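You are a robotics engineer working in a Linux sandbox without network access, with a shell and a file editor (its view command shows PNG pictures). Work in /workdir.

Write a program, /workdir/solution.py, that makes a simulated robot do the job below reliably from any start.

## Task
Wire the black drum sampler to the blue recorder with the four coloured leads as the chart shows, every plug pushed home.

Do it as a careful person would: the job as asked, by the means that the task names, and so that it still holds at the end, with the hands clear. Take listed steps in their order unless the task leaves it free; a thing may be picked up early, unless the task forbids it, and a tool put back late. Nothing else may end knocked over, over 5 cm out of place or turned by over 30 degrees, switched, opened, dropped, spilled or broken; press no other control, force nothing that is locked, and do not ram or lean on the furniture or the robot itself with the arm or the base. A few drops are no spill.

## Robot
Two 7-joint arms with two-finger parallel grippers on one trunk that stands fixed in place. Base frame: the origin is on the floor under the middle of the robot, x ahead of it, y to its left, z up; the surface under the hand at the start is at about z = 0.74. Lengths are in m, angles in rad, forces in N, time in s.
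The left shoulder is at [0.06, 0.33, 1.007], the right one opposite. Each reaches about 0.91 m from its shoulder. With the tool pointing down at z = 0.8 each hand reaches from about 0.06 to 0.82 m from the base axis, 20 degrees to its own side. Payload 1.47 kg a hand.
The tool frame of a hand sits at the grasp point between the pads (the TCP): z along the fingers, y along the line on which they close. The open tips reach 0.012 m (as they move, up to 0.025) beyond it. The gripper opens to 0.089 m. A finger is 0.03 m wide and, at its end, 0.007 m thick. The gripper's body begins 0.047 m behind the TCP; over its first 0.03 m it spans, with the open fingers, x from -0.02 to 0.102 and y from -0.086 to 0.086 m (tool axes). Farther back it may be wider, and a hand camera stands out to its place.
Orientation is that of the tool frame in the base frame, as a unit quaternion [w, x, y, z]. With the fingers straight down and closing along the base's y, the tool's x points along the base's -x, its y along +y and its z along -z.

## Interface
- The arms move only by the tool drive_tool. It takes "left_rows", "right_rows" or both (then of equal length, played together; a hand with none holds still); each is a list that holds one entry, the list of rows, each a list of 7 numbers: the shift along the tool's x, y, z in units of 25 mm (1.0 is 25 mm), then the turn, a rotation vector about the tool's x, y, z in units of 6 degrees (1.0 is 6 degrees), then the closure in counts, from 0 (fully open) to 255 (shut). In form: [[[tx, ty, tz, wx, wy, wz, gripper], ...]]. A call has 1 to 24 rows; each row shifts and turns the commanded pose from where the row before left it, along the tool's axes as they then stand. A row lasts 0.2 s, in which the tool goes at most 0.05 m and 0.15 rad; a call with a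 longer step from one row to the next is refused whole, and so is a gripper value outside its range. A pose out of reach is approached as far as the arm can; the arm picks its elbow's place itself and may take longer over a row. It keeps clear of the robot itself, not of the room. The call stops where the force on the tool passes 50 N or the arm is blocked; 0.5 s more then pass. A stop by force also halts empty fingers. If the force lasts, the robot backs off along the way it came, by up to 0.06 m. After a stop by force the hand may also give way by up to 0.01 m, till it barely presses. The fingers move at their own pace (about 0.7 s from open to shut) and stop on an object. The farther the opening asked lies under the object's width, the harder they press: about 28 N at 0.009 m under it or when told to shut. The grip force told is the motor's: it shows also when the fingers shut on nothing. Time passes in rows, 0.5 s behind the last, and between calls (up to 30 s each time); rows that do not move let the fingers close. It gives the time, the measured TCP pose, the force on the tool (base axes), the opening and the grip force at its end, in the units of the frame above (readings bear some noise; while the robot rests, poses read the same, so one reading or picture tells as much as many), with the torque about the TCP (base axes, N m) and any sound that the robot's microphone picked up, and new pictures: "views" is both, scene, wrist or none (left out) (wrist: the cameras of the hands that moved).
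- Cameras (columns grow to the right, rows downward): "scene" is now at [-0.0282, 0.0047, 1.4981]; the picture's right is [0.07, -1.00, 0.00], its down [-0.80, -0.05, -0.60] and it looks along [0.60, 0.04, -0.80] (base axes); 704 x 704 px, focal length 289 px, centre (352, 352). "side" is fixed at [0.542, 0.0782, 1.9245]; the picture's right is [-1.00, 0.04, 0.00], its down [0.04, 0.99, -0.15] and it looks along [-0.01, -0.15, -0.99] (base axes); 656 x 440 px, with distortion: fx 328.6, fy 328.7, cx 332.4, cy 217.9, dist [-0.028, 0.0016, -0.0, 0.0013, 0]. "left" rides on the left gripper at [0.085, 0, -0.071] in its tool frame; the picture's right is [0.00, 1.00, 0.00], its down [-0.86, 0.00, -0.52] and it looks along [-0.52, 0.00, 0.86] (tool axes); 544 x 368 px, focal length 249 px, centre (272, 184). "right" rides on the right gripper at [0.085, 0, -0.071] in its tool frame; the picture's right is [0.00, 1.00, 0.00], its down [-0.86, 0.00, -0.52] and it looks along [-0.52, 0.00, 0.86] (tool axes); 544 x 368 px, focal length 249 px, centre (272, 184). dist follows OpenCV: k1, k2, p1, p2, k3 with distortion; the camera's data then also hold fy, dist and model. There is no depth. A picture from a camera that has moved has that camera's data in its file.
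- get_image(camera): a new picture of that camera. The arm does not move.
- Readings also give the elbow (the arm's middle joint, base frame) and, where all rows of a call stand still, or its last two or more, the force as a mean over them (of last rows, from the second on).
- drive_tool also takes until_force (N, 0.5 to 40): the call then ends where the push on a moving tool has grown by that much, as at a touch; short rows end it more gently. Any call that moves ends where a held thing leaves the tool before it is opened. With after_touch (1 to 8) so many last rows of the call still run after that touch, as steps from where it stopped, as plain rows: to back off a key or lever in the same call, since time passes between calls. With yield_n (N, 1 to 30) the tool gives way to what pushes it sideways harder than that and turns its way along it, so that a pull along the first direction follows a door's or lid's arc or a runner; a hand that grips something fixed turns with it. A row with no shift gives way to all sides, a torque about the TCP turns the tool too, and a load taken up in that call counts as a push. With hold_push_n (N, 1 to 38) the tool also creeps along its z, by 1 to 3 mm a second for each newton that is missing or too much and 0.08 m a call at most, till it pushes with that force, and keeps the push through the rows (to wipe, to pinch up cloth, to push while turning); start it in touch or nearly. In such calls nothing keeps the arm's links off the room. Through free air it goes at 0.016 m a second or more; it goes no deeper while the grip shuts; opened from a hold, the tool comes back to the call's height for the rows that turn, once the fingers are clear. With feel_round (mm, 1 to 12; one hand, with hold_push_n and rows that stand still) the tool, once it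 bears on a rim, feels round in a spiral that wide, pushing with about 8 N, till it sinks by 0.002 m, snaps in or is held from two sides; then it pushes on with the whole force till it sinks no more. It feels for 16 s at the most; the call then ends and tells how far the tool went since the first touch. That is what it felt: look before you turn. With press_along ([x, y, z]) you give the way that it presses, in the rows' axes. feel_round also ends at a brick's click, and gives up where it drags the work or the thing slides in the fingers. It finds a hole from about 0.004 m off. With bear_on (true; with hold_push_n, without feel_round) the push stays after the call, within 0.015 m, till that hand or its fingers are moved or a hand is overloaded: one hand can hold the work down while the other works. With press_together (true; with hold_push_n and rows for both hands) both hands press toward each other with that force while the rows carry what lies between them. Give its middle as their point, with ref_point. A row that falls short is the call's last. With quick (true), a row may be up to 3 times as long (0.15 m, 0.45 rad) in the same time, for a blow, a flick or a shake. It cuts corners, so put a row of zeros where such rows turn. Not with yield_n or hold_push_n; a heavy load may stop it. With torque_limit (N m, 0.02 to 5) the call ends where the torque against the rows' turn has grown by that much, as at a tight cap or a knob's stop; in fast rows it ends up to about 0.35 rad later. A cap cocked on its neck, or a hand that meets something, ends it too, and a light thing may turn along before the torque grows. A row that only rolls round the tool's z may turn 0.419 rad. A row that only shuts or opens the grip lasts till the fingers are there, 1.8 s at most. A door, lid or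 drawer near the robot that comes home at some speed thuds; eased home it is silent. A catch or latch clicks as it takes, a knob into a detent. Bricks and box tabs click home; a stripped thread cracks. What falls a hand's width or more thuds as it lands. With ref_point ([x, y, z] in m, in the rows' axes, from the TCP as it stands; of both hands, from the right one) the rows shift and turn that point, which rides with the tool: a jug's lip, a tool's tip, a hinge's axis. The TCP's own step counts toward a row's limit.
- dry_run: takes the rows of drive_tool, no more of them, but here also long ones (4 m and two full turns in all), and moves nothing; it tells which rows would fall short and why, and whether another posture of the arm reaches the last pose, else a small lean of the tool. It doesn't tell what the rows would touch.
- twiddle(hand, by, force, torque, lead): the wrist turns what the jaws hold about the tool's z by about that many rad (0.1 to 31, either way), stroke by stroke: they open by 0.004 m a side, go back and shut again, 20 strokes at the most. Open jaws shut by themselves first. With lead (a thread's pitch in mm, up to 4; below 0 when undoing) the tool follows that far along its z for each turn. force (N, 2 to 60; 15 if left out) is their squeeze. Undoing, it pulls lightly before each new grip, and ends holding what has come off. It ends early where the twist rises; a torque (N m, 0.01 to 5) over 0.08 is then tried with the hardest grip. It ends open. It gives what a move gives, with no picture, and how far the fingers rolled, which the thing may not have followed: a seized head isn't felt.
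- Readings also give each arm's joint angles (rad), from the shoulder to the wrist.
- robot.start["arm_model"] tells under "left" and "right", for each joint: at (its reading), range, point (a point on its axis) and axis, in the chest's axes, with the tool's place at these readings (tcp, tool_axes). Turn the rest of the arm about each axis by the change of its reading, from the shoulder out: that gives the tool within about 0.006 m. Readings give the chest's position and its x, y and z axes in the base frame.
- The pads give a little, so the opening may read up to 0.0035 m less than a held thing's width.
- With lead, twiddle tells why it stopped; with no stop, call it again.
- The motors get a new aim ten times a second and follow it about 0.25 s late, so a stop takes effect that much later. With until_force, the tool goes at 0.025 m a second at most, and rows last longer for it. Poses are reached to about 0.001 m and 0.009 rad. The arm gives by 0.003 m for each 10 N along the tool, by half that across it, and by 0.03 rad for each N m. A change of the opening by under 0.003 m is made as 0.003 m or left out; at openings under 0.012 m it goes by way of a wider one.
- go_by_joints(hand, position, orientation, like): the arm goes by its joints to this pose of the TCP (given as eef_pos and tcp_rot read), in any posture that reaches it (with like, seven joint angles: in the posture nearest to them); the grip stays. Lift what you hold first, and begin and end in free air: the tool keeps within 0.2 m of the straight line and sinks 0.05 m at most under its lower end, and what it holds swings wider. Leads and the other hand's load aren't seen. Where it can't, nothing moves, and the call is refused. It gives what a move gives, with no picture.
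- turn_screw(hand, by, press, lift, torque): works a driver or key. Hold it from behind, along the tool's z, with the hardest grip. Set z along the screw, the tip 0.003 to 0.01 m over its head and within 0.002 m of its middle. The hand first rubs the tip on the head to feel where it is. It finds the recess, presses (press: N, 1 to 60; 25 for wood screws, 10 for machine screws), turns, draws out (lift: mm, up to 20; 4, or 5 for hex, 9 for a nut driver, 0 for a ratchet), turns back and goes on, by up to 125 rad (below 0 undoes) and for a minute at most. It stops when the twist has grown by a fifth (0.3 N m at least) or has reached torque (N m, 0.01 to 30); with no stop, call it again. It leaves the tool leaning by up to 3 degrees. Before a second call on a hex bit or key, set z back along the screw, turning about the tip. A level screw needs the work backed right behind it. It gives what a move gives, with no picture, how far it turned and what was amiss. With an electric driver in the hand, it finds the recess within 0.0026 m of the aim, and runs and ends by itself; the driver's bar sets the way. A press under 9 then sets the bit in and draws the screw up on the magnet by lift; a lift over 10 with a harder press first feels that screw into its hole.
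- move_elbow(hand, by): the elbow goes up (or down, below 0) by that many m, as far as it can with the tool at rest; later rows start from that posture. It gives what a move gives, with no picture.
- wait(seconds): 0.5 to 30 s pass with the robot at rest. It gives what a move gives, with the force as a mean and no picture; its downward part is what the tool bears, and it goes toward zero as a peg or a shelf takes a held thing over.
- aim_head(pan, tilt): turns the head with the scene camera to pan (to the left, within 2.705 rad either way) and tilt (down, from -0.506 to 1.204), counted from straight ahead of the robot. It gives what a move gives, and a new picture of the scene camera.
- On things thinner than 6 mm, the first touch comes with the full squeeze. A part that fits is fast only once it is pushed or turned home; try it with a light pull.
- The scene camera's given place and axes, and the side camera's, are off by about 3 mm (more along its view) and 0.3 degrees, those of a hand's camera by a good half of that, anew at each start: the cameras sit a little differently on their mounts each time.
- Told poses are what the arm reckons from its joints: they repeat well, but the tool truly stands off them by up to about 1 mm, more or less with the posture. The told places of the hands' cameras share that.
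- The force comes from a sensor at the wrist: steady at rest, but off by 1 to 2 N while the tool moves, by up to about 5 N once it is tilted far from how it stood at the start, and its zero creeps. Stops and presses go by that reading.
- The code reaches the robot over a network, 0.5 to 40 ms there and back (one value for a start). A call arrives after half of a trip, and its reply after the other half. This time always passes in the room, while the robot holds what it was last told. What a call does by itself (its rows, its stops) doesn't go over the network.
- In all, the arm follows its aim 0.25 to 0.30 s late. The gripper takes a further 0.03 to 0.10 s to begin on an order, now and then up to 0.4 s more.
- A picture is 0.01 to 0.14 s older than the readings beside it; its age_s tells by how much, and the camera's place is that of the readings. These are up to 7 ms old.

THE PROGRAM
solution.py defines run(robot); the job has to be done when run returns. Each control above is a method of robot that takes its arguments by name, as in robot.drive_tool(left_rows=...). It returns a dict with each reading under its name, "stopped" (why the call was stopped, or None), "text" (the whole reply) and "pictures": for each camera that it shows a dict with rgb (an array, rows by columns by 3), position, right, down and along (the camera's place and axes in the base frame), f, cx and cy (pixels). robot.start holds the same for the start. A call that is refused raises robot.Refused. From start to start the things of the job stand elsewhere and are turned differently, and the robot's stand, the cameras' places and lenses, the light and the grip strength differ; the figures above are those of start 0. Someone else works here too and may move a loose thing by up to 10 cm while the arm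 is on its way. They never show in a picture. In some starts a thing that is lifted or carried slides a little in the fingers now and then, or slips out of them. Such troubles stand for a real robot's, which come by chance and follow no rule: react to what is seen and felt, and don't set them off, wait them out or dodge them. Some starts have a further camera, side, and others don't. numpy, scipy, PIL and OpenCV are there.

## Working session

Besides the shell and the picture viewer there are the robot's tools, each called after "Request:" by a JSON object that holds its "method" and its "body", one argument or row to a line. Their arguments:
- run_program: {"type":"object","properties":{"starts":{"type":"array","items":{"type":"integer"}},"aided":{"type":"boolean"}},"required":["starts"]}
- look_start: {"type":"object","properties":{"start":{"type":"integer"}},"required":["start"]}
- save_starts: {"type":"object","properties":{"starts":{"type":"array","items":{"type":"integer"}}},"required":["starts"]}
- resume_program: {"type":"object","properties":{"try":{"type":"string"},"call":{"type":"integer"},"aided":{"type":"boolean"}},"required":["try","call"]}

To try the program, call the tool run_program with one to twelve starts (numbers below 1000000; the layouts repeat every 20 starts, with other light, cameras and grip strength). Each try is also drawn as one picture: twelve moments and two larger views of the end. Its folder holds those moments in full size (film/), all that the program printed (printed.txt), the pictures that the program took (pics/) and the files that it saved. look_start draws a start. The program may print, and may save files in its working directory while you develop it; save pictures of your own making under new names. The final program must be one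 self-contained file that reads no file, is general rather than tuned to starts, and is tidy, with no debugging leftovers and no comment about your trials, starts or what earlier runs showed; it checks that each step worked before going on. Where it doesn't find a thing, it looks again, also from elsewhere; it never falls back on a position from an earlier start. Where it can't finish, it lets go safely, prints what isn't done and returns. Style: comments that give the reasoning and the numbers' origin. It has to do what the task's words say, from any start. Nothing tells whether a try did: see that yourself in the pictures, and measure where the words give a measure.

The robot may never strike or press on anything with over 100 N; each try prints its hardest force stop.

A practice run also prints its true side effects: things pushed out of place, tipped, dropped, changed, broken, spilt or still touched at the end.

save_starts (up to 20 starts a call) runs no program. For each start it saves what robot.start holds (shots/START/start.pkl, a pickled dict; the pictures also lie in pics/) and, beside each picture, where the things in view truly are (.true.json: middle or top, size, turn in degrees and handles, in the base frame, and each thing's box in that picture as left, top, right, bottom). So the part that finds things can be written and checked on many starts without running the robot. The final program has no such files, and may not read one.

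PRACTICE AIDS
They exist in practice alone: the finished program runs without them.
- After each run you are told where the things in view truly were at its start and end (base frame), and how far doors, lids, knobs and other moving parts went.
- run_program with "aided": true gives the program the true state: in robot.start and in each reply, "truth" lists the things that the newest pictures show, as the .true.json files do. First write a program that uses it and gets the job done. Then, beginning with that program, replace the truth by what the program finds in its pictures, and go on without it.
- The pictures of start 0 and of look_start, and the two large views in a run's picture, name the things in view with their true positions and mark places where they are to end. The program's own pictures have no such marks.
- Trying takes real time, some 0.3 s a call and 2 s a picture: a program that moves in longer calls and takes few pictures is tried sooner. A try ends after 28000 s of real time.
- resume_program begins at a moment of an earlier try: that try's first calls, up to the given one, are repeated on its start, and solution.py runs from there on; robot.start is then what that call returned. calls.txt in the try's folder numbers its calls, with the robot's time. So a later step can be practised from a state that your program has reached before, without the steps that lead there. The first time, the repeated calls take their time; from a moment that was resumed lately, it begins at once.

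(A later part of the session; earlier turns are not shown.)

```bash
cd /workdir && cat src/f_hand.py src/g_plan.py
```

```text
# ---------------------------------------------------------------------------------------------
# A hand

class Trouble(Exception):
    """A step did not go as planned.  The hand lets go, and the plug is looked for anew."""


class Moved(Exception):
    """From close by, things don't lie as the plan took them to."""


def tool_rotation(yaw, pitch=0.0, roll=0.0):
    """Fingers down, the camera behind them as seen along yaw; pitch leans their tips forward."""
    return Rotation.from_euler("ZXY", [yaw, roll, -pitch]).as_matrix() @ np.diag([-1.0, 1.0, -1.0])


def steps_between(start, end, shift, turn):
    """Evenly spaced poses (position, rotation) after start, up to end, no farther apart than given."""
    change = Rotation.from_matrix(start[1].T @ end[1]).as_rotvec()
    count = int(max(np.linalg.norm(end[0] - start[0]) / shift, np.linalg.norm(change) / turn)) + 1
    return [(start[0] + (end[0] - start[0]) * part, start[1] @ Rotation.from_rotvec(change * part).as_matrix())
            for part in np.arange(1, count + 1) / count]


def steps_along(path, shift, turn):
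    return [pose for start, end in zip(path, path[1:]) for pose in steps_between(start, end, shift, turn)]


def shifted(pose, shift):
    return pose[0] + shift, pose[1]


def clearance(path, gap, solids):
    """The least room between the gripper and the solids on a path of poses."""
    shape = gripper_points(gap)
    points = np.concatenate([position + shape @ rotation.T
                             for position, rotation in path[:1] + steps_along(path, 0.015, 0.15)])
    return min((solid.distance(points) for solid in solids), default=np.inf)


class Hand:
    """One arm with its gripper and camera, and its newest readings."""

    def __init__(self, robot, name):
        self.robot, self.name = robot, name
        self.side = 1 if name == "left" else -1
        self.shoulder = np.array([0.06, self.side * 0.33, 1.007])
        self.rest = np.array([0.42, self.side * 0.58, 1.05]), tool_rotation(self.side * 0.7)
        self.resting = False
        self.closure = 0
        self.note(robot.start)

    def note(self, reply):
        w, x, y, z = reply[self.name + "_tcp_rot"]
        self.pose = np.array(reply[self.name + "_eef_pos"]), Rotation.from_quat([x, y, z, w]).as_matrix()
        self.gap = reply[self.name + "_finger_gap"]
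        self.force = np.array(reply[self.name + "_ft_force"])
        self.stopped = reply["stopped"]

    def rows(self, path, shift, turn):
        poses = [self.pose] + steps_along([self.pose] + path, shift, turn)
        return [[*(a[1].T @ (b[0] - a[0]) / 0.025).tolist(),
                 *(Rotation.from_matrix(a[1].T @ b[1]).as_rotvec(degrees=True) / 6).tolist(), self.closure]
                for a, b in zip(poses, poses[1:])]

    def drive(self, rows, **options):
        """Plays rows till they end or are stopped; tells whether a snap was heard."""
        snapped = self.resting = False
        for first in range(0, len(rows), 24):
            reply = self.robot.drive_tool(**{self.name + "_rows": [rows[first:first + 24]]}, views="none", **options)
            self.note(reply)
            snapped |= "snap" in reply["text"]
            if self.stopped:
                break
        return snapped

    def move(self, *path, step=0.04, **options):
        """Goes through free air along the poses; anything that stops the hand is trouble."""
        self.drive(self.rows(list(path), step, 3 * step if step > 0.02 else 0.06), **options)
        if self.stopped or np.linalg.norm(self.pose[0] - path[-1][0]) > 0.015:
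            raise Trouble(f"the {self.name} hand did not get where it should: {self.stopped or 'out of reach'}")

    def settle(self, pose):
        """Takes out what is left between the reading and a pose that the hand has just gone to."""
        for _ in range(3):
            turn = Rotation.from_matrix(self.pose[1].T @ pose[1]).magnitude()
            if np.linalg.norm(self.pose[0] - pose[0]) > 0.0006 or turn > 0.008:
                self.move(pose)

    def feel(self, shift, force, step):
        """Goes straight on till the push has grown by this force; tells whether a snap was heard."""
        return self.drive(self.rows([shifted(self.pose, shift)], step, 1.0), until_force=force)

    def open_to(self, gap):
        closure = int(round(255 * (1 - gap / 0.089)))
        if closure != self.closure:
            self.closure = closure
            self.drive([[0, 0, 0, 0, 0, 0, closure]])

    def may_reach(self, pose):
        """A quick guess from the arm's model: the wrist's axis lies 0.247 behind the TCP and 0.076
        aside of the fingers' line, and the straight arm ends 0.648 from the shoulder."""
        away = pose[0] - self.shoulder
        along = away @ pose[1][:, 2]
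        wrist = np.hypot(along - 0.247, np.sqrt(away @ away - along ** 2) - 0.076)
        # The last joint's limit leaves little turn toward the other arm, and much away from it.
        outward = self.side * wrap(np.arctan2(-pose[1][0, 1], pose[1][1, 1]) - bearing(away))
        return 0.2 < wrist < 0.635 and -0.6 < outward < 2.9

    def reaches(self, path):
        reply = self.robot.dry_run(**{self.name + "_rows": [self.rows(path, 1.0, 1.6)]})
        return "every row is in reach" in reply["text"]

    def look(self):
        return View(self.robot.get_image(camera=self.name)["pictures"][self.name])

    def fingers(self):
        return finger_solids(*self.pose, self.gap)

    def go_to_rest(self):
        """Up, back and out to its own side, in a posture (elbow out) that is far from all joints' limits."""
        if self.resting:
            return
        x, y, z = self.pose[0]
        raised = np.array([x, y, max(z, SAFE_Z)]), self.pose[1]
        # A move by joints may stray by 0.2, so it only begins high up and well in front of the chart.
        self.drive(self.rows([raised, (np.array([min(x, 0.45), y, self.rest[0][2]]), self.pose[1])], 0.04, 0.12))
        x, y, z, w = Rotation.from_matrix(self.rest[1]).as_quat().tolist()
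        try:
            self.note(self.robot.go_by_joints(hand=self.name, position=self.rest[0].tolist(), orientation=[w, x, y, z],
                                              like=[-1.98, 0.98, 2.02, 1.88, -0.87, 1.74, -2.34]))
        except self.robot.Refused:
            self.drive(self.rows([self.rest], 0.04, 0.12))
        self.resting = True
# ---------------------------------------------------------------------------------------------
# What is known of the table, and the plans that follow from it

GRIP_AT = 0.024          # from the tail; leaves 0.008 between the fingers and the panel at home
CARRY_Z = JACK_Z + 0.032  # a carried plug and the fingertips pass 0.018 over the plugs that are in
LANE = 0.125             # plugs cross this far before the panels, their pins behind those that are in
READY = 0.010            # between pin and panel when the plug is measured
HOVER = 0.085            # over a grip, for the last look: the fingertips are level with the boxes' tops
LOOK_GAP = 0.034
CLEAR = 0.045            # a cord across the fingers' strips covers 0.11 of them; bare table up to 0.04
DRAW_LIFT = 0.012        # while drawing a plug, the fingertips pass over other cords

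# A plan takes hold at a point of a plug or its cord, which runs along yaw there; its path begins with that grip.
Insertion = namedtuple("Insertion", "plug grip point yaw path box roll")
Draw = namedtuple("Draw", "plug grip point yaw path drawn")


class Grip:
    """How a hand takes a barrel or a cord from the table: turned by skew from its line, and pitched."""

    def __init__(self, hand, radius, skew, pitch):
        self.hand, self.radius, self.skew, self.pitch = hand, radius, skew, pitch
        # 6 mm or more to spare on each side, and room for the slant along the finger's 0.03.
        self.gap = max(2 * radius + 0.012, 0.02) + 0.03 * abs(np.tan(skew))

    def pose(self, point, yaw):
        """The fingertips round this point, their lowest corner on the table."""
        rotation = tool_rotation(yaw + self.skew, self.pitch)
        tips = np.array([*point[:2], TABLE_Z + 0.014 * np.sin(self.pitch)])
        return tips - TIP_Z * rotation[:, 2], rotation

    def clutter(self, plug, point, yaw):
        """How much of other leads lies under and between the fingers."""
        return plug.table.clutter(plug.colour, point, yaw + self.skew, self.radius + 0.001, self.gap / 2 + 0.008)


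class Hold:
    """How a plug sits in the fingers: the tool's pitch against it, and its grip point in the tool's frame."""

    def __init__(self, pitch, pose, point):
        self.pitch = pitch
        self.point = pose[1].T @ (point - pose[0]) * (1, 0, 1)

    def tool(self, point, yaw, roll):
        """The tool's pose that puts the plug's grip point there, the plug level along yaw."""
        rotation = tool_rotation(yaw, self.pitch, roll)
        return point - rotation @ self.point, rotation

    def plug(self, pose):
        """The plug's tail and its axis with the tool in this pose."""
        forward = pose[1] @ (-np.cos(self.pitch), 0, np.sin(self.pitch))
        return pose[0] + pose[1] @ self.point - GRIP_AT * forward, forward


class Bench:
    """The boxes, the chart's wiring and the plugs, as last seen."""

    def __init__(self, hands):
        self.hands = hands
        self.middle = None    # between the two panels
        self.panels = {}      # by hand and box: each hand goes by what its own camera saw
        self.wiring = None
        self.solids = []      # boxes and chart
        self.loose = []       # plugs on the table
        self.home = set()     # (colour, box) of the plugs that are in

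    def jack(self, hand, colour, box):
        """Where this lead's jack is on a box, and the box's yaw."""
        panel = self.panels[hand][box]
        return np.array([*panel.jack(self.wiring[colour][box])[:2], JACK_Z]), panel.yaw

    def open_boxes(self, colour):
        return [box for box in BOXES if (colour, box) not in self.home]

    def plugged(self, cord):
        """The plugs that are in, with this much of their cords, which stand out stiffly at first."""
        return [block(*self.jack(self.hands[0], colour, box), (-BARREL_END - cord, 0), (-0.008, 0.008), (-0.008, 0.008))
                for colour, box in self.home]

    def other_plugs(self, plug):
        return [p.solid() for p in self.loose if p is not plug] + self.plugged(0.025)

    def known(self, colour):
        """The clearest loose plugs of a lead, as many as it should have."""
        return sorted((p for p in self.loose if p.colour == colour), key=lambda p: -p.score)[:len(self.open_boxes(colour))]

    def update(self, hand):
        """Takes a picture and brings the loose plugs up to date with it; returns its map."""
        view = hand.look()
        table = TableMap(view, view.on_level(view.centre, PLUG_Z), 0.64, 0.64,
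                         self.solids + self.plugged(0.005) + hand.fingers())
        seen = [plug for colour in COLOURS if self.open_boxes(colour) for plug in table.plugs(colour)]
        self.loose = seen + [plug for plug in self.loose if self.open_boxes(plug.colour) and not table.shows(plug)
                             and all(np.linalg.norm(plug.middle - new.middle) > 0.02 for new in seen)]
        return table

    def route(self, start, end):
        """From one pose to another, over the boxes and in front of the chart."""
        over = [shifted(p, max(SAFE_Z - p[0][2], 0) * Z) for p in (start, end)]
        if clearance(over, LOOK_GAP, self.solids) < 0.02:
            over[1:1] = [shifted(p, min(self.middle[0] - 0.05 - p[0][0], 0) * X) for p in over]
        return over + [end]

    def fits(self, grip, path, others, room, plug_room=0.0):
        """Whether the hand can go there with so much room to the boxes and the chart, and miss the other plugs."""
        return (all(grip.hand.may_reach(pose) for pose in path)
                and clearance(path, grip.gap, self.solids) > room and clearance(path[:1], grip.gap, others) > plug_room)

    def nearer_first(self, point):
        return sorted(self.hands, key=lambda hand: -hand.side * (point[1] - self.middle[1]))

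    def carry_path(self, hand, start, hold, colour, box, roll):
        """From a grip on the table to just before the jack: up, back, across in front of the boxes, down."""
        jack, yaw = self.jack(hand, colour, box)
        ready = jack - (PLUG_LENGTH - GRIP_AT + READY) * heading(yaw)
        lifted = shifted(start, (CARRY_Z - PLUG_Z) * Z)
        back = shifted(lifted, min(self.middle[0] - LANE - lifted[0][0], 0) * X)
        over = hold.tool(np.array([self.middle[0] - LANE, ready[1], CARRY_Z]), yaw, roll)
        return [lifted, back, over, hold.tool(ready + 0.015 * Z, yaw, roll), hold.tool(ready, yaw, roll)]

    def insertions(self, plug, box, others, clutter, room=0.006):
        """The ways in which one hand may take a plug by its barrel and push it home, the plainest first."""
        point = plug.at(GRIP_AT)
        ways = sorted(itertools.product((0, 0.2, -0.2, 0.4, -0.4), (0, 0.14, 0.28)), key=lambda w: abs(w[0]) + w[1])
        for hand, (skew, pitch) in itertools.product(self.nearer_first(point), ways):
            grip = Grip(hand, BARREL_R, skew, pitch)
            pose = grip.pose(point, plug.yaw)
            if not self.fits(grip, [pose, shifted(pose, HOVER * Z)], others, room) or grip.clutter(plug, point, plug.yaw) > clutter:
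                continue
            # Leaning toward its own shoulder, a hand reaches farther across.
            for roll in (0.0, -0.25 * hand.side, -0.5 * hand.side):
                path = self.carry_path(hand, pose, Hold(pitch, pose, point), plug.colour, box, roll)
                pushed = shifted(path[-1], (READY + PIN_LENGTH + 0.01) * X)
                if hand.may_reach(pushed) and self.fits(grip, path, [], 0.004):
                    yield Insertion(plug, grip, point, plug.yaw, [pose, *path, pushed], box, roll)
                    break

    def on_table(self, point):
        """The table ends 0.25 before the panels and 0.47 left of their middle; 0.05 is kept from its edges."""
        return point[0] > self.middle[0] - 0.20 and abs(point[1] - self.middle[1]) < 0.42

    def draws(self, plug, box, others, clutter):
        """The ways to draw a plug to where it can be taken; short ways, and grips close to the plug, first.

        The cord is stiff and the plug slides easily, so it goes along much as if it were fixed to the
        fingers.  That holds for any way within 0.05 of the plug, and farther off for a pull.
        """
        cord = plug.table.cord(plug)
        # (cord between the fingers and the tail, radius, point, yaw)
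        handles = [(0.0, BARREL_R, plug.at(GRIP_AT), plug.yaw)]
        handles += [(CORD_STEP * i, CORD_R, cord[i], bearing(cord[i - 2] - cord[i + 2])) for i in range(4, len(cord) - 2, 2)]
        anchors = [self.jack(self.hands[0], colour, b)[0] - BARREL_END * X for colour, b in self.home if colour == plug.colour]
        plugged = self.plugged(0.0)
        open_spot = self.middle + (-0.08, 0.3 * np.sign(plug.middle[1] - self.middle[1]), 0)
        halfway = []

        @functools.lru_cache(maxsize=None)
        def grips(handle):
            _, radius, point, yaw = handles[handle]
            skews = (0, 0.35, -0.35) if radius == BARREL_R else (0, 0.35, -0.35, 0.7, -0.7)
            found = [Grip(hand, radius, skew + flip, pitch) for skew, flip, pitch, hand
                     in itertools.product(skews, (0, np.pi), (0, 0.14), self.nearer_first(point))]
            return [grip for grip in found if grip.clutter(plug, point, yaw) <= clutter
                    and self.fits(grip, [grip.pose(point, yaw)], others, 0.008)][:8]

        def plan(handle, shift, turn, drawn):
            point, yaw = handles[handle][2:]
            for grip in grips(handle):
                start, end = grip.pose(point, yaw), grip.pose(point + shift, yaw + turn)
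                path = [start, shifted(start, DRAW_LIFT * Z), shifted(end, DRAW_LIFT * Z), end, shifted(end, HOVER * Z)]
                if self.fits(grip, path, [], 0.006) and clearance(path, grip.gap, plugged) > 0:
                    yield Draw(plug, grip, point, yaw, path, drawn)
                    break

        options = [(length + 0.5 * behind + 0.07 * abs(turn) + 0.02 * abs(way), handle,
                    length * heading(bearing(point - plug.middle) + way), turn)
                   for handle, (behind, _, point, _) in enumerate(handles) if grips(handle)
                   for length in (0.04, 0.07, 0.1, 0.14, 0.18, 0.23)
                   for way in (np.arange(-5, 7) * np.pi / 6 if behind < 0.05 else np.arange(-2, 3) * 0.3)
                   for turn in ((0, 0.8, -0.8, 1.6, -1.6) if behind < 0.05 else (0,))]
        for _, handle, shift, turn in sorted(options, key=lambda option: option[0]):
            behind, _, point, _ = handles[handle]
            drawn = plug.moved(point, shift, turn)
            # With the lead's other plug in, the cord up to the fingers keeps 0.08 of slack.
            taut = any(np.linalg.norm(point + shift - a) > max(CORD_LENGTH - behind - 0.08, np.linalg.norm(point - a))
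                       for a in anchors)
            if taut or not all(map(self.on_table, (point + shift, drawn.at(0), drawn.at(BARREL_END)))):
                continue
            # The plug's new place is only a guess, so it needs room to spare: from the boxes, and
            # from the cords that hang before them.
            among_cords = abs(drawn.middle[1] - self.middle[1]) < 0.22 and any(c != plug.colour for c, _ in self.home)
            swept = np.array([plug.moved(point, part * shift, part * turn).at(along)
                              for part in np.linspace(0.2, 1, 9) for along in np.linspace(0, PLUG_LENGTH, 5)])
            if min(solid.distance(swept) for solid in self.solids) < 0:
                continue
            if (not among_cords and all(solid.distance(swept) > 0.005 for solid in others)
                    and any(self.insertions(drawn, box, others, CLEAR, 0.025))):
                yield from plan(handle, shift, turn, drawn)
            else:
                halfway.append((np.linalg.norm(drawn.middle - open_spot) + 0.05 * abs(drawn.yaw), handle, shift, turn, drawn))
        # Where one draw won't do, the first brings the plug as near as it can to the open table.
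        for _, *option in sorted(halfway, key=lambda option: option[0]):
            yield from plan(*option)
```

```bash
cd /workdir && cat src/h_job.py
```

```text
# ---------------------------------------------------------------------------------------------
# The job

SNAG = 8             # ends a carry; the force reads up to 2 N off in motion, and more as the tool leans
MOST_PUSH = 42       # plugs of this kind take 9 to 25 N; the robot itself stops at 50 N
MOST_SETBACKS = 14   # for one lead


def holds_barrel(hand):
    """The pads give less than 1 mm on a barrel; a cord beside it adds 4 mm, and the relief is 6 mm thinner."""
    return abs(hand.gap - 2 * BARREL_R) < 0.002


class Job:
    def __init__(self, robot):
        self.robot = robot
        self.hands = [Hand(robot, "left"), Hand(robot, "right")]
        self.bench = Bench(self.hands)
        self.setbacks = dict.fromkeys(COLOURS, 0)
        self.last_seen = {}      # by colour: where to begin looking for a plug
        self.draws = 0           # since a plug was last carried
        self.failed = []         # plans whose grip went wrong

    # -- moving about

    def use(self, hand):
        """Only one hand is over the table at a time."""
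        for other in self.hands:
            if other is not hand:
                other.go_to_rest()

    def travel(self, hand, pose):
        self.use(hand)
        hand.move(*self.bench.route(hand.pose, pose))

    def visit(self, hand, pose):
        """Goes to a pose to look from; False if the hand can't."""
        self.use(hand)
        if not hand.reaches(self.bench.route(hand.pose, pose)):
            hand.go_to_rest()
            if not hand.reaches(self.bench.route(hand.pose, pose)):
                return False
        self.travel(hand, pose)
        return True

    # -- the boxes and the chart

    def locate_boxes(self):
        for pan, tilt in ((0.0, 0.85), (-0.4, 0.85), (0.4, 0.85), (0.0, 0.6), (0.0, 1.1)):
            recorder = find_recorder(View(self.robot.aim_head(pan=pan, tilt=tilt)["pictures"]["scene"]))
            if recorder is not None:
                return recorder + BOX_SPACING / 2 * Y
        raise Trouble("the recorder was not found")

    def measure_panels(self, hand):
        """Fits both panels to two or more of this hand's pictures; returns the writing on them."""
        bench = self.bench
        sightings = {box: [] for box in BOXES}
        places = (0.09, 0.07, 0.115), (0.09, -0.07, 0.115), (0.12, 0.11, 0.13), (0.12, -0.11, 0.13), (0.07, 0.0, 0.10)
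        for back, aside, up in places:
            if all(sightings.values()) and len({view for seen in sightings.values() for view, _ in seen}) >= 2:
                break
            if self.visit(hand, (bench.middle + (-back, hand.side * aside, up), tool_rotation(0, 0.35))):
                view = hand.look()
                for box, pixels in find_jack_rows(view, bench.middle).items():
                    sightings[box].append((view, pixels))
        if not all(sightings.values()):
            raise Trouble("the jacks were not found")
        panels = bench.panels[hand] = {box: fit_panel(seen) for box, seen in sightings.items()}
        bench.middle = np.mean([panel.middle for panel in panels.values()], axis=0)
        return {box: panel_labels(min((view for view, _ in sightings[box]),
                                      key=lambda view: abs(view.position[1] - panel.middle[1])), panel)
                for box, panel in panels.items()}

    def survey(self):
        bench = self.bench
        for hand in self.hands:
            hand.go_to_rest()
        bench.middle = self.locate_boxes()
        writings = [self.measure_panels(hand) for hand in self.hands[::-1]]
        # The chart stands behind the sampler; the hand looks over the box's top.
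        places = (0.10, 0.0, 0.295, 0.75), (0.07, -0.05, 0.25, 0.85), (0.14, 0.05, 0.25, 0.9), (0.14, -0.1, 0.3, 0.75)
        for hand, (back, aside, up, pitch) in itertools.product(self.hands, places):
            sampler = bench.panels[hand]["sampler"]
            if not self.visit(hand, (sampler.middle + (-back, aside, up), tool_rotation(0, pitch))):
                continue
            view = hand.look()
            for labels in writings[::-1]:
                chart = read_chart(view, sampler.middle + (0.215, 0, 0.12), labels)
                if chart:
                    bench.wiring, bars = chart
                    bench.solids = [*map(box_solid, bench.panels[hand].values()), chart_solid(bars, sampler.yaw)]
                    return
        raise Trouble("the chart could not be read")

    # -- finding plugs

    def search(self, hand, spot, height=0.98, turn=0.0):
        """Looks down on a spot.  The picture shows about 0.13 before and behind it, clear of the fingers."""
        spot = np.array([*spot[:2], height])
        yaw = hand.side * (max(hand.side * bearing(spot - hand.shoulder), 0) + turn)
        # Where the hand can't get over the spot, it looks at it from farther back.
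        for pitch, back in ((-0.15, 0.0), (0.15, 0.08), (0.35, 0.16)):
            pose = spot - back * heading(yaw), tool_rotation(yaw, pitch)
            if hand.may_reach(pose) and clearance([pose], LOOK_GAP, self.bench.solids) > 0.03 and self.visit(hand, pose):
                hand.open_to(LOOK_GAP)
                self.bench.update(hand)
                return

    def find(self, colour):
        """The loose plugs of a lead.  Looks round for them, the second time from lower down and askew."""
        bench = self.bench
        likely = self.last_seen.get(colour, bench.middle)
        looks = [(bench.nearer_first(likely)[0], likely)] if colour in self.last_seen else []
        for hand in bench.nearer_first(likely):
            spots = [bench.middle + (x, hand.side * y, 0)
                     for x, y in ((-0.14, 0.17), (-0.10, 0.38), (0.05, 0.27), (0.15, 0.38), (-0.14, 0.0))]
            looks += [(hand, spot) for spot in sorted(spots, key=lambda spot: np.linalg.norm(spot - likely))]
        for (height, turn), (hand, spot) in itertools.product(((0.98, 0.0), (0.92, 0.7)), looks):
            if len(bench.known(colour)) == len(bench.open_boxes(colour)):
                break
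            self.search(hand, spot, height, turn)
        if not bench.known(colour):
            raise Trouble("no plug was found")
        return bench.known(colour)

    def look_closely(self, plan):
        """Goes over a planned grip and looks again: things get moved, and cords drag each other along.

        Returns the point to grip and the tool's pose for it.
        """
        bench, grip, colour = self.bench, plan.grip, plan.plug.colour
        self.travel(grip.hand, shifted(plan.path[0], HOVER * Z))
        grip.hand.open_to(LOOK_GAP)
        table = bench.update(grip.hand)
        self.last_seen[colour] = plan.plug.middle
        bench.loose = [p for p in bench.loose if p is not plan.plug]
        if grip.radius == CORD_R:
            point, yaw, others = table.cord_near(colour, plan.point, plan.yaw), plan.yaw, []
        else:
            plug = next((p for p in bench.loose if p.table is table and p.colour == colour
                         and np.linalg.norm(p.middle - plan.plug.middle) < 0.02 and abs(wrap(p.yaw - plan.yaw)) < 0.25), None)
            if plug is None:
                raise Moved
            check_plug(plug)
            point, yaw, others = plug.at(GRIP_AT), plug.yaw, bench.other_plugs(plug)
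            log("  clutter", round(grip.clutter(plug, point, yaw), 3))
            if grip.clutter(plug, point, yaw) > CLEAR + 0.02 and grip.clutter(plan.plug, plan.point, plan.yaw) <= CLEAR:
                raise Moved
        # Less room is asked than in planning, so that a millimetre doesn't upset the plan.
        if point is None or not bench.fits(grip, [grip.pose(point, yaw)], others, 0.002, -0.004):
            raise Moved
        # From here on, both plugs of the lead get moved.
        bench.loose = [p for p in bench.loose if p.colour != colour]
        return point, grip.pose(point, yaw)

    # -- gripping

    def pinch(self, grip, pose, highest):
        """Comes down round something, feels for the table and shuts the fingers just over it.

        They may come to stand this high at most.  Returns how high they stood.
        """
        hand = grip.hand
        hand.open_to(grip.gap)
        hand.move(shifted(pose, HOVER * Z), shifted(pose, 0.021 * Z), step=0.02)
        hand.settle(shifted(pose, 0.021 * Z))
        hand.feel(-0.016 * Z, 3, 0.004)
        if not hand.stopped:
            hand.feel(-0.012 * Z, 2.5, 0.0008)
        felt = hand.pose[0][2] - pose[0][2]
        log("  felt table at", round(felt * 1000, 1), bool(hand.stopped))
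        if not hand.stopped or felt > highest:
            raise Trouble("the fingers did not get down to the table")
        hand.move(shifted(hand.pose, grip.radius / 7 * Z))
        hand.open_to(0.0)
        return felt

    def let_go(self, hand):
        """Opens no more than it must, and rises."""
        if hand.closure == 255:
            hand.open_to(max(hand.gap + 0.01, 0.024))
        hand.drive(hand.rows([shifted(hand.pose, max(SAFE_Z - hand.pose[0][2], 0) * Z)], 0.02, 1))

    def put_back(self, hand, trail):
        """Lays a held plug down where it was taken from, going back the way it came."""
        for pose in trail[::-1]:
            if hand.gap > 0.0015:
                hand.drive(hand.rows([pose], 0.02, 0.12), until_force=SNAG)
                if hand.stopped:
                    break
        if hand.gap > 0.0015:
            hand.feel((trail[0][0][2] - 0.002 - hand.pose[0][2]) * Z, 3, 0.004)

    # -- drawing a plug into the open

    def draw_out(self, plan):
        hand = plan.grip.hand
        _, pose = self.look_closely(plan)
        self.failed.append(plan)
        # For this it will do if a finger stands on another cord.
        self.pinch(plan.grip, pose, 0.007)
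        log("  draw gap", hand.gap)
        if hand.gap < 0.0015:
            raise Trouble("the fingers shut on nothing")
        offset = hand.pose[0] - plan.path[0][0]
        hand.drive(hand.rows([shifted(pose, offset) for pose in plan.path[1:3]], 0.02, 0.1), until_force=5)
        log("  drawn", bool(hand.stopped), hand.gap, "expect", plan.drawn.middle[:2] - self.bench.middle[:2], round(plan.drawn.yaw, 2))
        if not hand.stopped:
            self.failed.clear()
            self.last_seen[plan.plug.colour] = plan.drawn.middle
        hand.feel((pose[0][2] + 0.004 - hand.pose[0][2]) * Z, 3, 0.004)
        self.let_go(hand)

    # -- putting a plug in

    def aim(self, hand, hold, colour, jack, yaw):
        """Checks in a picture how the plug sits in the fingers, and sets its pin before the ring."""
        view, (tail, forward), aside = hand.look(), hold.plug(hand.pose), hand.pose[1][:, 1]
        seen = measure_plug(view, tail, forward, aside, colour)
        ring = ring_over_pin(view, jack, yaw)
        record(hand, "ready", hold, colour, view)
        log("  aim", None if seen is None else (np.array(seen) * 1000).round(1), None if ring is None else ((ring - jack) * 1000).round(1))
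        if seen is None:
            raise Trouble("the plug doesn't show in the fingers")
        slide, stretch, offset = seen
        # The camera's own error makes up to 4 mm of either.
        if abs(slide) > 0.008 or abs(stretch) > 0.0055:
            raise Trouble("the plug has slid in the fingers")
        if ring is not None:
            # Plug and ring lie in one picture, so the camera's error drops out of their distance.
            error = (ring - tail - PLUG_LENGTH * forward) @ aside - offset
            log("  correction", round(error * 1000, 1))
            hand.settle(shifted(hand.pose, np.clip(error, -0.004, 0.004) * aside))

    def press(self, hand, way, done, unloaded):
        """Pushes in short steps till the plug snaps home, or done(push) says to stop.

        The arm bends under the push and would wedge the pin, so each step also gives way to the
        load across the jack, at about the arm's own 3 N a millimetre.
        """
        for _ in range(25):
            load = hand.force - unloaded
            push = -load @ way
            log("      push %.1f" % push, (load + push * way).round(1), (hand.pose[0] * 1000).round(1))
            if push > MOST_PUSH or done(push):
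                break
            if hand.drive(hand.rows([shifted(hand.pose, 0.003 * way + (load + push * way) / 3000)], 0.002, 1)):
                return True
        return False

    def bottom_out(self, hand, way):
        """After the snap, on till the barrel bears on the panel; the hand then gives way by itself."""
        for _ in range(3):
            hand.feel(0.004 * way, 6, 0.0015)
            if hand.stopped:
                break

    def push_in(self, hand, hold, jack, yaw):
        """Pushes the held plug into its jack; tells whether it snapped home."""
        way, ready, unloaded = heading(yaw), hand.pose, hand.force

        def depth():
            tail, forward = hold.plug(hand.pose)
            return (tail + PLUG_LENGTH * forward - jack) @ way

        def done(push):
            # The depth is good to 4 mm, and the first 17 mm of a jack take under 8 N.  At 6 mm past
            # home the fingers have slid along the barrel and are about to meet the panel.
            return (push > 12 and depth() < 0.007) or depth() > PIN_LENGTH + 0.006

        snapped = hand.feel((READY + 0.012) * way, 5, 0.002) or self.press(hand, way, done, unloaded)
        if not snapped and depth() < 0.007:
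            log("  FEEL ROUND", round(depth() * 1000, 1))
            snapped = hand.drive([[0, 0, 0, 0, 0, 0, hand.closure]] * 4, hold_push_n=12, feel_round=4,
                                 press_along=(hand.pose[1].T @ way).tolist())
            snapped = snapped or self.press(hand, way, done, unloaded)
        log("  pushed", snapped, round(depth() * 1000, 1))
        if snapped:
            self.bottom_out(hand, way)
        elif depth() < 0.014:
            hand.move(ready, step=0.005)
            raise Trouble("the pin did not find the jack")
        else:
            hand.move(shifted(hand.pose, -0.004 * way), step=0.002)
        return snapped

    def withdraw(self, hand):
        """Leaves a plug in its jack: opens less than the jacks' pitch allows, and backs away."""
        hand.open_to(0.024)
        hand.move(shifted(hand.pose, -0.035 * hand.pose[1][:, 2]), step=0.02)

    def put_in(self, plan):
        bench, hand, colour = self.bench, plan.grip.hand, plan.plug.colour
        point, pose = self.look_closely(plan)
        self.failed.append(plan)
        # The arm's reckoning is good to 1 mm; a cord under a finger makes 4 mm.
        felt = self.pinch(plan.grip, pose, 0.0025)
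        log("  gap", hand.gap)
        if not holds_barrel(hand):
            raise Trouble("the fingers did not shut on the barrel alone")
        self.draws, self.failed = 0, []
        hold = Hold(plan.grip.pitch, hand.pose, np.array([*point[:2], PLUG_Z + felt]))
        jack, yaw = bench.jack(hand, colour, plan.box)
        trail = [hand.pose]
        try:
            for pose in bench.carry_path(hand, hand.pose, hold, colour, plan.box, plan.roll):
                hand.move(pose, until_force=SNAG)
                trail.append(pose)
                if not holds_barrel(hand):
                    raise Trouble("the plug has slipped")
            hand.settle(trail[-1])
            self.aim(hand, hold, colour, jack, yaw)
            snapped = self.push_in(hand, hold, jack, yaw)
        except Trouble:
            if hand.gap < 0.0015:
                self.last_seen[colour] = hand.pose[0]
            self.put_back(hand, trail)
            raise
        bench.home.add((colour, plan.box))
        # The cord draws the other plug back with it, about as far as the lane.
        self.last_seen[colour] = np.array([min(point[0], bench.middle[0] - 0.03), point[1], PLUG_Z])
        self.withdraw(hand)
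        log("  stands out", self.stands_out(hand, hand.look(), colour, plan.box), snapped)
        record(hand, "home", hold, colour, None)

    def stands_out(self, hand, view, colour, box):
        """How far a plug stands out of its jack in this picture; None if it isn't there."""
        jack, yaw = self.bench.jack(hand, colour, box)
        seen = measure_plug(view, jack - BARREL_END * heading(yaw), heading(yaw), heading(yaw + np.pi / 2), colour)
        return None if seen is None else -seen[0]

    # -- the order of things

    def next_plug(self, colour):
        """The plug to handle next, and its box.

        The inner plug goes first, to the nearer box.  The other one then stays out on the open
        table, away from the cords that hang before the boxes.
        """
        plugs, boxes = self.find(colour), self.bench.open_boxes(colour)
        if len(boxes) == 1:
            return plugs[0], boxes[0]
        side = np.sign(np.mean([p.middle[1] for p in plugs]) - self.bench.middle[1])
        return min(plugs, key=lambda p: side * p.middle[1]), "sampler" if side > 0 else "recorder"

    def choose(self, plug, box):
        """The best plan for a plug that hasn't failed already and is in reach; or None."""
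        bench = self.bench
        others = bench.other_plugs(plug)
        ways = [(bench.insertions, CLEAR), (bench.draws, CLEAR), (bench.draws, 1), (bench.insertions, 1)]
        if self.draws >= 3:
            ways.insert(1, ways.pop())
        for plans, clutter in ways:
            untried = (plan for plan in plans(plug, box, others, clutter)
                       if not any(type(plan) is type(f) and np.linalg.norm(plan.point - f.point) < 0.012 for f in self.failed))
            for plan in itertools.islice(untried, 12):
                hand = plan.grip.hand
                self.use(hand)
                if hand.reaches(bench.route(hand.pose, shifted(plan.path[0], HOVER * Z)) + plan.path):
                    log(plug.colour, box, type(plan).__name__, clutter, hand.name, "at", plug.middle[:2] - bench.middle[:2], round(plug.yaw, 2),
                        "skew", round(plan.grip.skew, 2), "pitch", plan.grip.pitch, "behind %.2f" % np.linalg.norm(plan.point - plug.at(0)) * (plan.grip.radius == CORD_R), getattr(plan, "roll", ""))
                    return plan
                log("  dry run fails")
        return None

    def work_on(self, colour):
        """One step with a lead: puts a plug in, or draws it to where that can be done."""
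        plug, box = self.next_plug(colour)
        plan = self.choose(plug, box)
        if isinstance(plan, Insertion):
            self.put_in(plan)
            plan.grip.hand.go_to_rest()
        elif plan:
            self.draws += 1
            self.setbacks[colour] += 0.4
            self.draw_out(plan)
        else:
            # Fingers or a box may have hidden its cord: another look, each time from another side.
            self.bench.loose.remove(plug)
            self.last_seen[colour], self.failed = plug.middle, []
            self.search(self.bench.nearer_first(plug.middle)[0], plug.at(-0.04), 0.95, 0.6 * (int(self.setbacks[colour]) % 3))
            raise Trouble("no way was found to take the plug")

    def next_lead(self):
        """A half-done lead first, lest its plug be buried; then from the front and the inside, so that
        no lead is drawn through another."""
        bench = self.bench

        def rank(colour):
            places = [p.middle[0] + abs(p.middle[1] - bench.middle[1]) for p in bench.known(colour)]
            return self.setbacks[colour] // (MOST_SETBACKS / 2), len(bench.open_boxes(colour)), np.mean(places or [np.inf])

        return min((c for c in COLOURS if bench.open_boxes(c) and self.setbacks[c] < MOST_SETBACKS), key=rank, default=None)

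    def wire(self):
        for hand in self.hands:
            for x in (-0.07, 0.13):
                self.search(hand, self.bench.middle + (x, hand.side * 0.33, 0))
        self.last_seen = {plug.colour: plug.middle for plug in self.bench.loose}
        log("known", [len(self.bench.known(c)) for c in COLOURS])
        while colour := self.next_lead():
            try:
                self.work_on(colour)
            except Moved:
                log("  moved")
                self.setbacks[colour] += 0.3
            except Trouble as trouble:
                print(f"{colour} lead: {trouble}")
                log("TROUBLE", colour, trouble)
                self.setbacks[colour] += 1
                for hand in self.hands:
                    if not hand.resting:
                        self.let_go(hand)
                        hand.go_to_rest()

    def run(self):
        try:
            self.survey()
            self.wire()
        except Trouble as trouble:
            print(trouble)
        for hand in self.hands:
            hand.go_to_rest()
        for colour in COLOURS:
            for box in self.bench.open_boxes(colour):
                print(f"Not done: the {colour} lead is not in the {box}.")


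def run(robot):
    Job(robot).run()
```

```bash
cd /workdir && cat src/d_shapes.py src/e_plugs.py src/e_view_in_hand.py dev.py; cat brief.sh build.sh exp.sh
```

```text
# ---------------------------------------------------------------------------------------------
# Shapes that the gripper keeps clear of, and that hide parts of a picture

class Solid:
    """A convex body, given by its corners."""

    def __init__(self, corners):
        self.corners = np.array(corners)
        self.faces = ConvexHull(self.corners).equations

    def distance(self, points):
        """How far the nearest of the points stays outside (a little more, near a corner)."""
        return (points @ self.faces[:, :3].T + self.faces[:, 3]).max(1).min()


def block(origin, yaw, along, across, heights):
    """An upright block with these (from, to) extents about a point, turned by yaw."""
    return Solid([origin + a * heading(yaw) + b * heading(yaw + np.pi / 2) + h * Z
                  for a in along for b in across for h in heights])


def box_solid(panel):
    return block(panel.middle * (1, 1, 0), panel.yaw, (0, BOX_DEPTH), (-BOX_WIDTH / 2, BOX_WIDTH / 2),
                 (TABLE_Z, BOX_TOP))


def chart_solid(bars, yaw):
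    """The leaning board and its prop.  The bars' middle lies 0.035 right of the board's."""
    slope = np.tan(CHART_LEAN)
    foot = bars + 0.035 * heading(yaw + np.pi / 2) - (bars[2] - TABLE_Z) * (Z + slope * heading(yaw))
    outline = (0, 0), (slope * CHART_HEIGHT, CHART_HEIGHT), (0.19, 0)
    return Solid([foot + a * heading(yaw) + h * Z + side * CHART_WIDTH / 2 * heading(yaw + np.pi / 2)
                  for a, h in outline for side in (-1, 1)])


def finger_sections(gap):
    """(z, inner y, outer y) along a finger in the tool's frame, from its tip to its knuckle."""
    tip = TIP_Z - 0.012 * ramp(gap, 0.035, 0.089)
    widths = (0.0, 0.007), (0.018, 0.007), (0.022, 0.010), (0.036, 0.011), (0.042, 0.018), (0.054, 0.033)
    return [(tip - up, gap / 2, gap / 2 + width) for up, width in widths]


def gripper_points(gap):
    """Points all over the outside of the gripper, its camera and the wrist, in the tool's frame."""
    points = [(x, side * y, z) for z, inner, outer in finger_sections(gap)
              for x in (-FINGER_HALF, 0, FINGER_HALF) for y in (inner, outer) for side in (-1, 1)]
    # The body's figures are the task's; with the fingers nearly shut its links stand in to 0.06.
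    half = max(0.06, gap / 2 + 0.042)
    for z in (-0.047, -0.06, -0.08, -0.11):
        points += [(x, y, z) for x in (-0.02, 0, 0.02) for y in np.linspace(-half, half, 7)]
        points += [(x, y, z) for x in (0.04, 0.06, 0.08, 0.102) for y in np.linspace(-0.045, 0.045, 5)]
    points += [(0.048 * np.cos(a), 0.048 * np.sin(a), z)
               for a in np.arange(0, 2 * np.pi, np.pi / 6) for z in np.arange(-0.09, -0.3, -0.03)]
    return np.array(points)


def finger_solids(position, rotation, gap):
    """The two fingers of a hand in this pose."""
    return [Solid([position + rotation @ (x, side * y, z) for z, inner, outer in finger_sections(gap)
                   for x in (-FINGER_HALF, FINGER_HALF) for y in (inner, outer)]) for side in (-1, 1)]


# ---------------------------------------------------------------------------------------------
# Plugs and cords on the table

class Plug:
    """A plug that lies on the table: the middle of its barrel, the way its pin points, and the map that shows it."""

    def __init__(self, colour, middle, yaw, table, score=0.0):
        self.colour, self.middle, self.yaw, self.table, self.score = colour, middle, wrap(yaw), table, score

    def at(self, along):
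        """The point of its axis so far from its tail."""
        return self.middle + (along - BARREL_MIDDLE) * heading(self.yaw)

    def moved(self, pivot, shift, turn):
        """The plug turned about a point, and shifted."""
        middle = pivot + shift + Rotation.from_rotvec(turn * Z).apply(self.middle - pivot)
        return Plug(self.colour, middle, self.yaw + turn, self.table)

    def solid(self):
        return block(self.at(0), self.yaw, (0, PLUG_LENGTH), (-BARREL_R, BARREL_R), (-BARREL_R, BARREL_R))


class TableMap:
    """A picture straightened onto the plugs' level, a millimetre to the pixel, and what is where in it.

    The layers run from 0 to 1: two for each lead's colour, and "dark" for small black things.
    """
    STEP = 0.001

    def __init__(self, view, middle, width, depth, hiding):
        self.grid = plane_grid(np.array([*middle[:2], PLUG_Z]), -Y, -X, width, depth, self.STEP)
        hidden = np.zeros(view.rgb.shape[:2], np.uint8)
        for solid in hiding:
            outline = cv2.convexHull(np.clip(view.project(solid.corners), -5000, 5000).astype(np.int32))
            cv2.fillConvexPoly(hidden, outline, 1)
        hidden = cv2.remap(hidden, view.project(self.grid).astype(np.float32), None, cv2.INTER_NEAREST)
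        self.seen = view.sees(self.grid) & (hidden == 0)
        rgb = view.sample(self.grid)
        grey = cv2.GaussianBlur(rgb.mean(-1), (0, 0), 0.7)
        # A median over three barrel widths gives the table's brightness, in light and in shade.
        table = cv2.medianBlur(np.clip(grey, 0, 255).astype(np.uint8), 41) + 1.0
        tint = tints(rgb)
        self.layers = {c: ramp(tint[c], *TINT_RANGE[c]) for c in COLOURS[:3]}
        colourless = ramp(np.ptp(rgb, axis=-1) / (grey + 12), 0.4, 0.25)
        # In bright light the white runs into the camera's limit and has less to spare.
        spare = np.clip(0.45 * (255 / table - 1), 0.08, 0.22)
        self.layers["white"] = ramp((grey / table - 1) / spare, 0.2, 1.0) * colourless
        # A white cord outshines both its sides; a bright patch of table beside a shadow doesn't.
        sides = cv2.morphologyEx(grey, cv2.MORPH_OPEN, cv2.getStructuringElement(cv2.MORPH_ELLIPSE, (11, 11))) + 1
        self.layers["white cord"] = ramp((grey / sides - 1) / spare, 0.3, 0.8) * ramp(grey / table, 0.95, 1.05) * colourless
        self.layers.update({c + " cord": self.layers[c] for c in COLOURS[:3]})
        self.layers["dark"] = ramp(rgb.max(-1) / table, 0.85, 0.45)
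        self.layers["seen"] = 1.0
        self.layers = {k: (layer * self.seen).astype(np.float32) for k, layer in self.layers.items()}

    def read(self, layer, points):
        """A layer's values at these places (x, y)."""
        offset = (self.grid[0, 0, :2] - points[..., :2]) / self.STEP
        return ndimage.map_coordinates(self.layers[layer], np.moveaxis(offset, -1, 0), order=1)

    def shows(self, plug):
        """Whether the place of this plug is in plain view."""
        return self.read("seen", np.array([plug.at(s) for s in np.linspace(-0.02, BARREL_END + 0.01, 8)])).min() > 0.9

    def patch(self, layer, poses, along, across):
        """A layer at these mm along and across a plug, for each pose (x, y, yaw): [pose, across, along]."""
        x, y, yaw = np.atleast_2d(poses).T[:, :, None, None]
        a, b = np.array(np.meshgrid(along, across)) * 0.001
        points = [x + a * np.cos(yaw) - b * np.sin(yaw), y + a * np.sin(yaw) + b * np.cos(yaw)]
        return self.read(layer, np.stack(points, -1))

    def likeness(self, colour, poses):
        """How like a plug the map is with the barrel's middle at each pose; 1 at best."""
        def mean(layer, along, across):
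            return self.patch(layer, poses, along, across).mean((1, 2))

        barrel = (mean(colour, np.linspace(-16, 16, 9), (-5, -4, 0, 4, 5))
                  - mean(colour, np.linspace(-14, 14, 5), (-12, -9.5, 9.5, 12))
                  - 0.5 * mean(colour, (-25, -22, 22, 25), (-6, 6)))
        relief = mean("dark", (-27, -24.5, -22), (-1.5, 0, 1.5)) - 0.7 * mean("dark", (-27, -24), (-8, 8))
        cord = self.patch(colour, poses, (-38, -42, -46), np.linspace(-8, 8, 11)).max(1).mean(1)
        return np.maximum(barrel - 0.2, 0) / 0.8 * (0.15 + 0.55 * relief + 0.3 * cord)

    def centred(self, colour, pose):
        """The pose moved onto the middle line of barrel and relief, and between the barrel's ends."""
        across, along = np.arange(-10, 10.1, 0.5), np.arange(-27, 27.1, 1.0)
        for _ in range(3):
            body = self.patch(colour, pose, along, across)[0]
            relief = self.patch("dark", pose, along, across)[0] * (np.abs(across) < 6)[:, None]
            mass = np.where(along < -21, relief ** 2, body * (np.abs(along) < 15)) + 1e-6
            slope, side = np.polyfit(along, across @ mass / mass.sum(0), 1, w=np.sqrt(mass.sum(0)))
            # Beside the pin and the relief the colour ends sharply; glare only pales the middle.
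            edges = body[(np.abs(across) > 3.7) & (np.abs(across) < 6)].mean(0)
            edges = ramp(edges / (np.median(edges[np.abs(along) < 12]) + 1e-6), 0.3, 0.7) + 1e-6
            shift = along @ edges / edges.sum() * heading(pose[2]) + side * heading(pose[2] + np.pi / 2)
            pose = pose + (*shift[:2] * 0.001, slope)
        return pose

    def plugs(self, colour):
        """The plugs of this colour, the clearest first."""
        # A 9 mm mean keeps a barrel and loses a cord.
        thick = cv2.blur(cv2.blur(self.layers[colour], (9, 9)), (5, 5))
        alone = thick - cv2.blur(self.layers[colour], (33, 33))
        peaks = (alone == ndimage.maximum_filter(alone, 13)) & (alone > 0.25)
        found = []
        for seed in self.grid[peaks][np.argsort(-alone[peaks])[:40]]:
            trials = np.array([[*(seed + shift * heading(yaw))[:2], yaw]
                               for yaw in np.arange(0, 2 * np.pi, np.pi / 18) for shift in np.arange(-4, 5) * 0.003])
            scores = self.likeness(colour, trials)
            if scores.max() > 0.6 * PLUG_SCORE:
                pose = self.centred(colour, trials[scores.argmax()])
                score = max(self.likeness(colour, pose)[0], scores.max())
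                if score > PLUG_SCORE:
                    found.append(Plug(colour, np.array([*pose[:2], PLUG_Z]), pose[2], self, score))
        return distinct(found)

    def ridge(self, colour, poses, along):
        """How like a cord the map is over this stretch (mm) of each pose's line; 1 at best."""
        lines = self.patch(colour + " cord", poses, along, (-6, -1, 0, 1, 6)).mean(2)
        return lines[:, 1:4].mean(1) - lines[:, [0, 4]].min(1)

    def cord(self, plug):
        """Points of a plug's cord from the tail on, CORD_STEP apart, for as long as it shows plainly."""
        points, yaw = [plug.at(0)], plug.yaw + np.pi
        turns = np.linspace(-0.6, 0.6, 25)
        while len(points) < 32:
            # Looking 20 mm ahead bridges a cord that lies across.
            scores = self.ridge(plug.colour, [(*points[-1][:2], yaw + turn) for turn in turns], np.arange(4, 21, 2))
            best = np.argmax(scores - 0.15 * np.abs(turns))
            if scores[best] < 0.15:
                break
            yaw += turns[best]
            points.append(points[-1] + CORD_STEP * heading(yaw))
        return np.array(points)

    def cord_near(self, colour, point, yaw):
        """This point moved aside onto a cord that runs about along yaw; None if there is none."""
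        trials = np.array([(*(point + aside * heading(yaw + np.pi / 2))[:2], yaw + turn)
                           for aside in np.arange(-0.014, 0.0141, 0.001) for turn in np.linspace(-0.4, 0.4, 9)])
        scores = self.ridge(colour, trials, np.arange(-14, 15, 2))
        return np.array([*trials[scores.argmax(), :2], point[2]]) if scores.max() > 0.25 else None

    def clutter(self, colour, point, yaw, inner, outer):
        """The share that other leads cover of two strips, as long as a finger is wide, beside a point."""
        across = np.linspace(inner, outer, 8) * 1000
        strips = (*point[:2], yaw), np.linspace(-18, 18, 19), np.append(-across, across)
        return sum(self.patch(other + " cord", *strips).mean() for other in COLOURS if other != colour)


def distinct(plugs):
    """Of plugs that share a barrel or a relief only the clearest; the clearest first."""
    kept = []
    for plug in sorted(plugs, key=lambda p: -p.score):
        if all(np.linalg.norm(plug.at(along) - other.at(along)) > 0.011
               for other in kept for along in (RELIEF_END / 2, BARREL_MIDDLE)):
            kept.append(plug)
    return kept


# ---------------------------------------------------------------------------------------------
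# A plug in the fingers, and the jack before it

def measure_plug(view, tail, forward, aside, colour):
    """Compares a held plug with where it is believed to be (its tail's place, and two of its axes).

    Goes by the two sharpest edges: where the cord meets the relief, and the barrel's front.
    Returns how far the plug has slid forward, how much longer it looks (it tilts up, or is
    nearer) and how far aside it shows; or None if it isn't there.
    """
    step = 0.00025
    along, across = np.arange(-0.02, 0.08, step), np.arange(-0.012, 0.012 + step / 2, step)
    rgb = view.sample(tail + along[None, :, None] * forward + across[:, None, None] * aside)
    paint = np.log(np.maximum(rgb @ PAINT[colour], 0) + 25)
    eye = view.position - tail

    def edge(lines, up, low, high):
        """The steepest fall, forward, along these lines, for an edge this far over the plug's axis."""
        places = along - up * (along - eye @ forward) / (eye @ np.cross(forward, aside))
        fall = -ndimage.gaussian_filter1d(paint[lines].mean(0), 3, order=1) * 0.003 / step
        best = np.argmax(np.where((places > low) & (places < high), fall, -np.inf))
        return places[best], fall[best], best

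    rear, rear_fall, column = edge(np.abs(across) < 0.0016, CORD_R, -0.013, 0.011)
    front, front_fall, _ = edge(np.abs(np.abs(across) - 0.004) < 0.001, 0.0057,
                                rear + BARREL_END - 0.012, rear + BARREL_END + 0.012)
    if min(rear_fall, front_fall) < 0.3:
        return None
    # The barrel's middle line lies halfway between its two sides, where the fingers begin.
    barrel = paint[:, column + 80:column + 140].mean(1)
    slope = ndimage.gaussian_filter1d(barrel, 2, order=1)
    sides = across[np.argmax(slope * (across < -0.004))], across[np.argmin(slope * (across > 0.004))]
    return (rear + front - BARREL_END) / 2, front - rear - BARREL_END, np.mean(sides)


def ring_over_pin(view, jack, yaw):
    """Where on the panel the ring shows, within 7 mm of this jack's place; or None."""
    step, half = 0.00025, 40
    # The straightened picture leans with the hand, so that the pin always comes from below.
    aside = view.axes[0] - (view.axes[0] @ heading(yaw)) * heading(yaw)
    aside /= np.linalg.norm(aside)
    grid = plane_grid(jack, aside, np.cross(aside, heading(yaw)), 0.034, 0.034, step)
    down, across = np.mgrid[-half:half + 1, -half:half + 1] * step
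    radius = np.hypot(down, across)
    # The pin hides the ring's foot, and the fingers come close to its sides.
    shown = (radius < 0.01) & (np.abs(across) < RING_R) & ((down < 0.001) | (np.abs(across) > 0.005))
    score = cv2.matchTemplate(view.sample(grid)[..., 0], ring_shape(radius), cv2.TM_CCOEFF_NORMED,
                              mask=shown.astype(np.float32))
    row, column = np.unravel_index(np.argmax(np.nan_to_num(score)), score.shape)
    return grid[row + half, column + half] if score[row, column] > 0.6 else None




# ---- development hooks
import pickle as _pk
np.set_printoptions(precision=3, suppress=True, linewidth=200)
_S = {"truth": None, "t": 0, "n": 0, "rec": [], "calls": 0}
_LOG = open("log.txt", "w")
def log(*a):
    print("%6.1f #%d" % (_S["t"], _S["calls"]), *a, file=_LOG, flush=True)
def _true_plugs(colour):
    return [t for t in _S["truth"] or [] if t["name"] == colour + " plug"]
def check_plug(plug):
    T = _true_plugs(plug.colour)
    if T:
        t = min(T, key=lambda t: np.linalg.norm(t["centre"] - plug.at(0.038))); e = plug.at(0.038) - t["centre"]
        log("  seen-true along %.1f across %.1f z %.1f yaw %.1f tilt %d score %.2f" % (e @ heading(plug.yaw) * 1e3, np.cross(heading(plug.yaw), e)[2] * 1e3, e[2] * 1e3, np.degrees(wrap(plug.yaw - np.radians(t["yaw"] + 90))), t["tilt"], plug.score))
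def record(hand, what, hold, colour, view):
    tail, fw = hold.plug(hand.pose); p = tail + 0.038 * fw
    T = _true_plugs(colour)
    t = min(T, key=lambda t: np.linalg.norm(t["centre"] - p)) if T else None
    if t: log("  ", what, "true", t["centre"], "true-model", ((t["centre"] - p) * 1000).round(1), "yaw", t["yaw"] + 90, "tilt", t["tilt"], "gap", hand.gap)
    _S["n"] += 1
    _pk.dump(dict(pic=_S["pic"][hand.name], what=what, pose=hand.pose, gap=hand.gap, colour=colour, true=t, pitch=hold.pitch, point=hold.point), open("rec%02d_%s.pkl" % (_S["n"], what), "wb"))
class _Spy:
    def __init__(s, r): s._r = r; s.start = r.start; s.Refused = r.Refused
    def __getattr__(s, k):
        f = getattr(s._r, k)
        def call(**kw):
            r = f(**kw); _S["calls"] += 1
            if r.get("truth"): _S["truth"] = r["truth"]
            if r.get("pictures"): _S["pic"] = r["pictures"]
            _S["t"] = r.get("time_s", _S["t"])
            for line in r["text"].split("\n"):
                if line.startswith("heard") or "out of reach" in line or "fall short" in line or "left the" in line: log("   >", k, line[:200])
            if r.get("stopped") and "as much as was asked" not in r["stopped"]: log("   > STOP", r["stopped"][:200])
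            return r
        return call
_run = run
def run(robot):
    _run(_Spy(robot)); log("END")
#!/bin/bash
grep -E "Insertion|Draw|drawn|draw gap|TROUBLE|moved|felt table at [2-9]|felt table at [0-9][0-9]|STOP|dry run|FEEL|pushed F|gap 0.01[0-25-9]|known|END|reseat|RESEAT|$2" runs/$1/log.txt | sed -e 's/np.float64//; s/array//g; s/Insertion/Ins/; s/TROUBLE \([a-z]*\) /TROUBLE /; s/ 0.045//; s/skew 0 pitch 0 //' | cut -c1-150
#!/bin/bash
cd /workdir; cat src/*.py > solution.py; [ "$1" = final ] || cat dev.py >> solution.py; python3 -c "import ast;ast.parse(open('/workdir/solution.py').read())"
#!/bin/bash
# exp.sh file: solution = src + dev hooks + experiment's run()
cd /workdir; cat src/*.py dev.py $1 > solution.py; python3 -c "import ast;ast.parse(open('/workdir/solution.py').read())"
```

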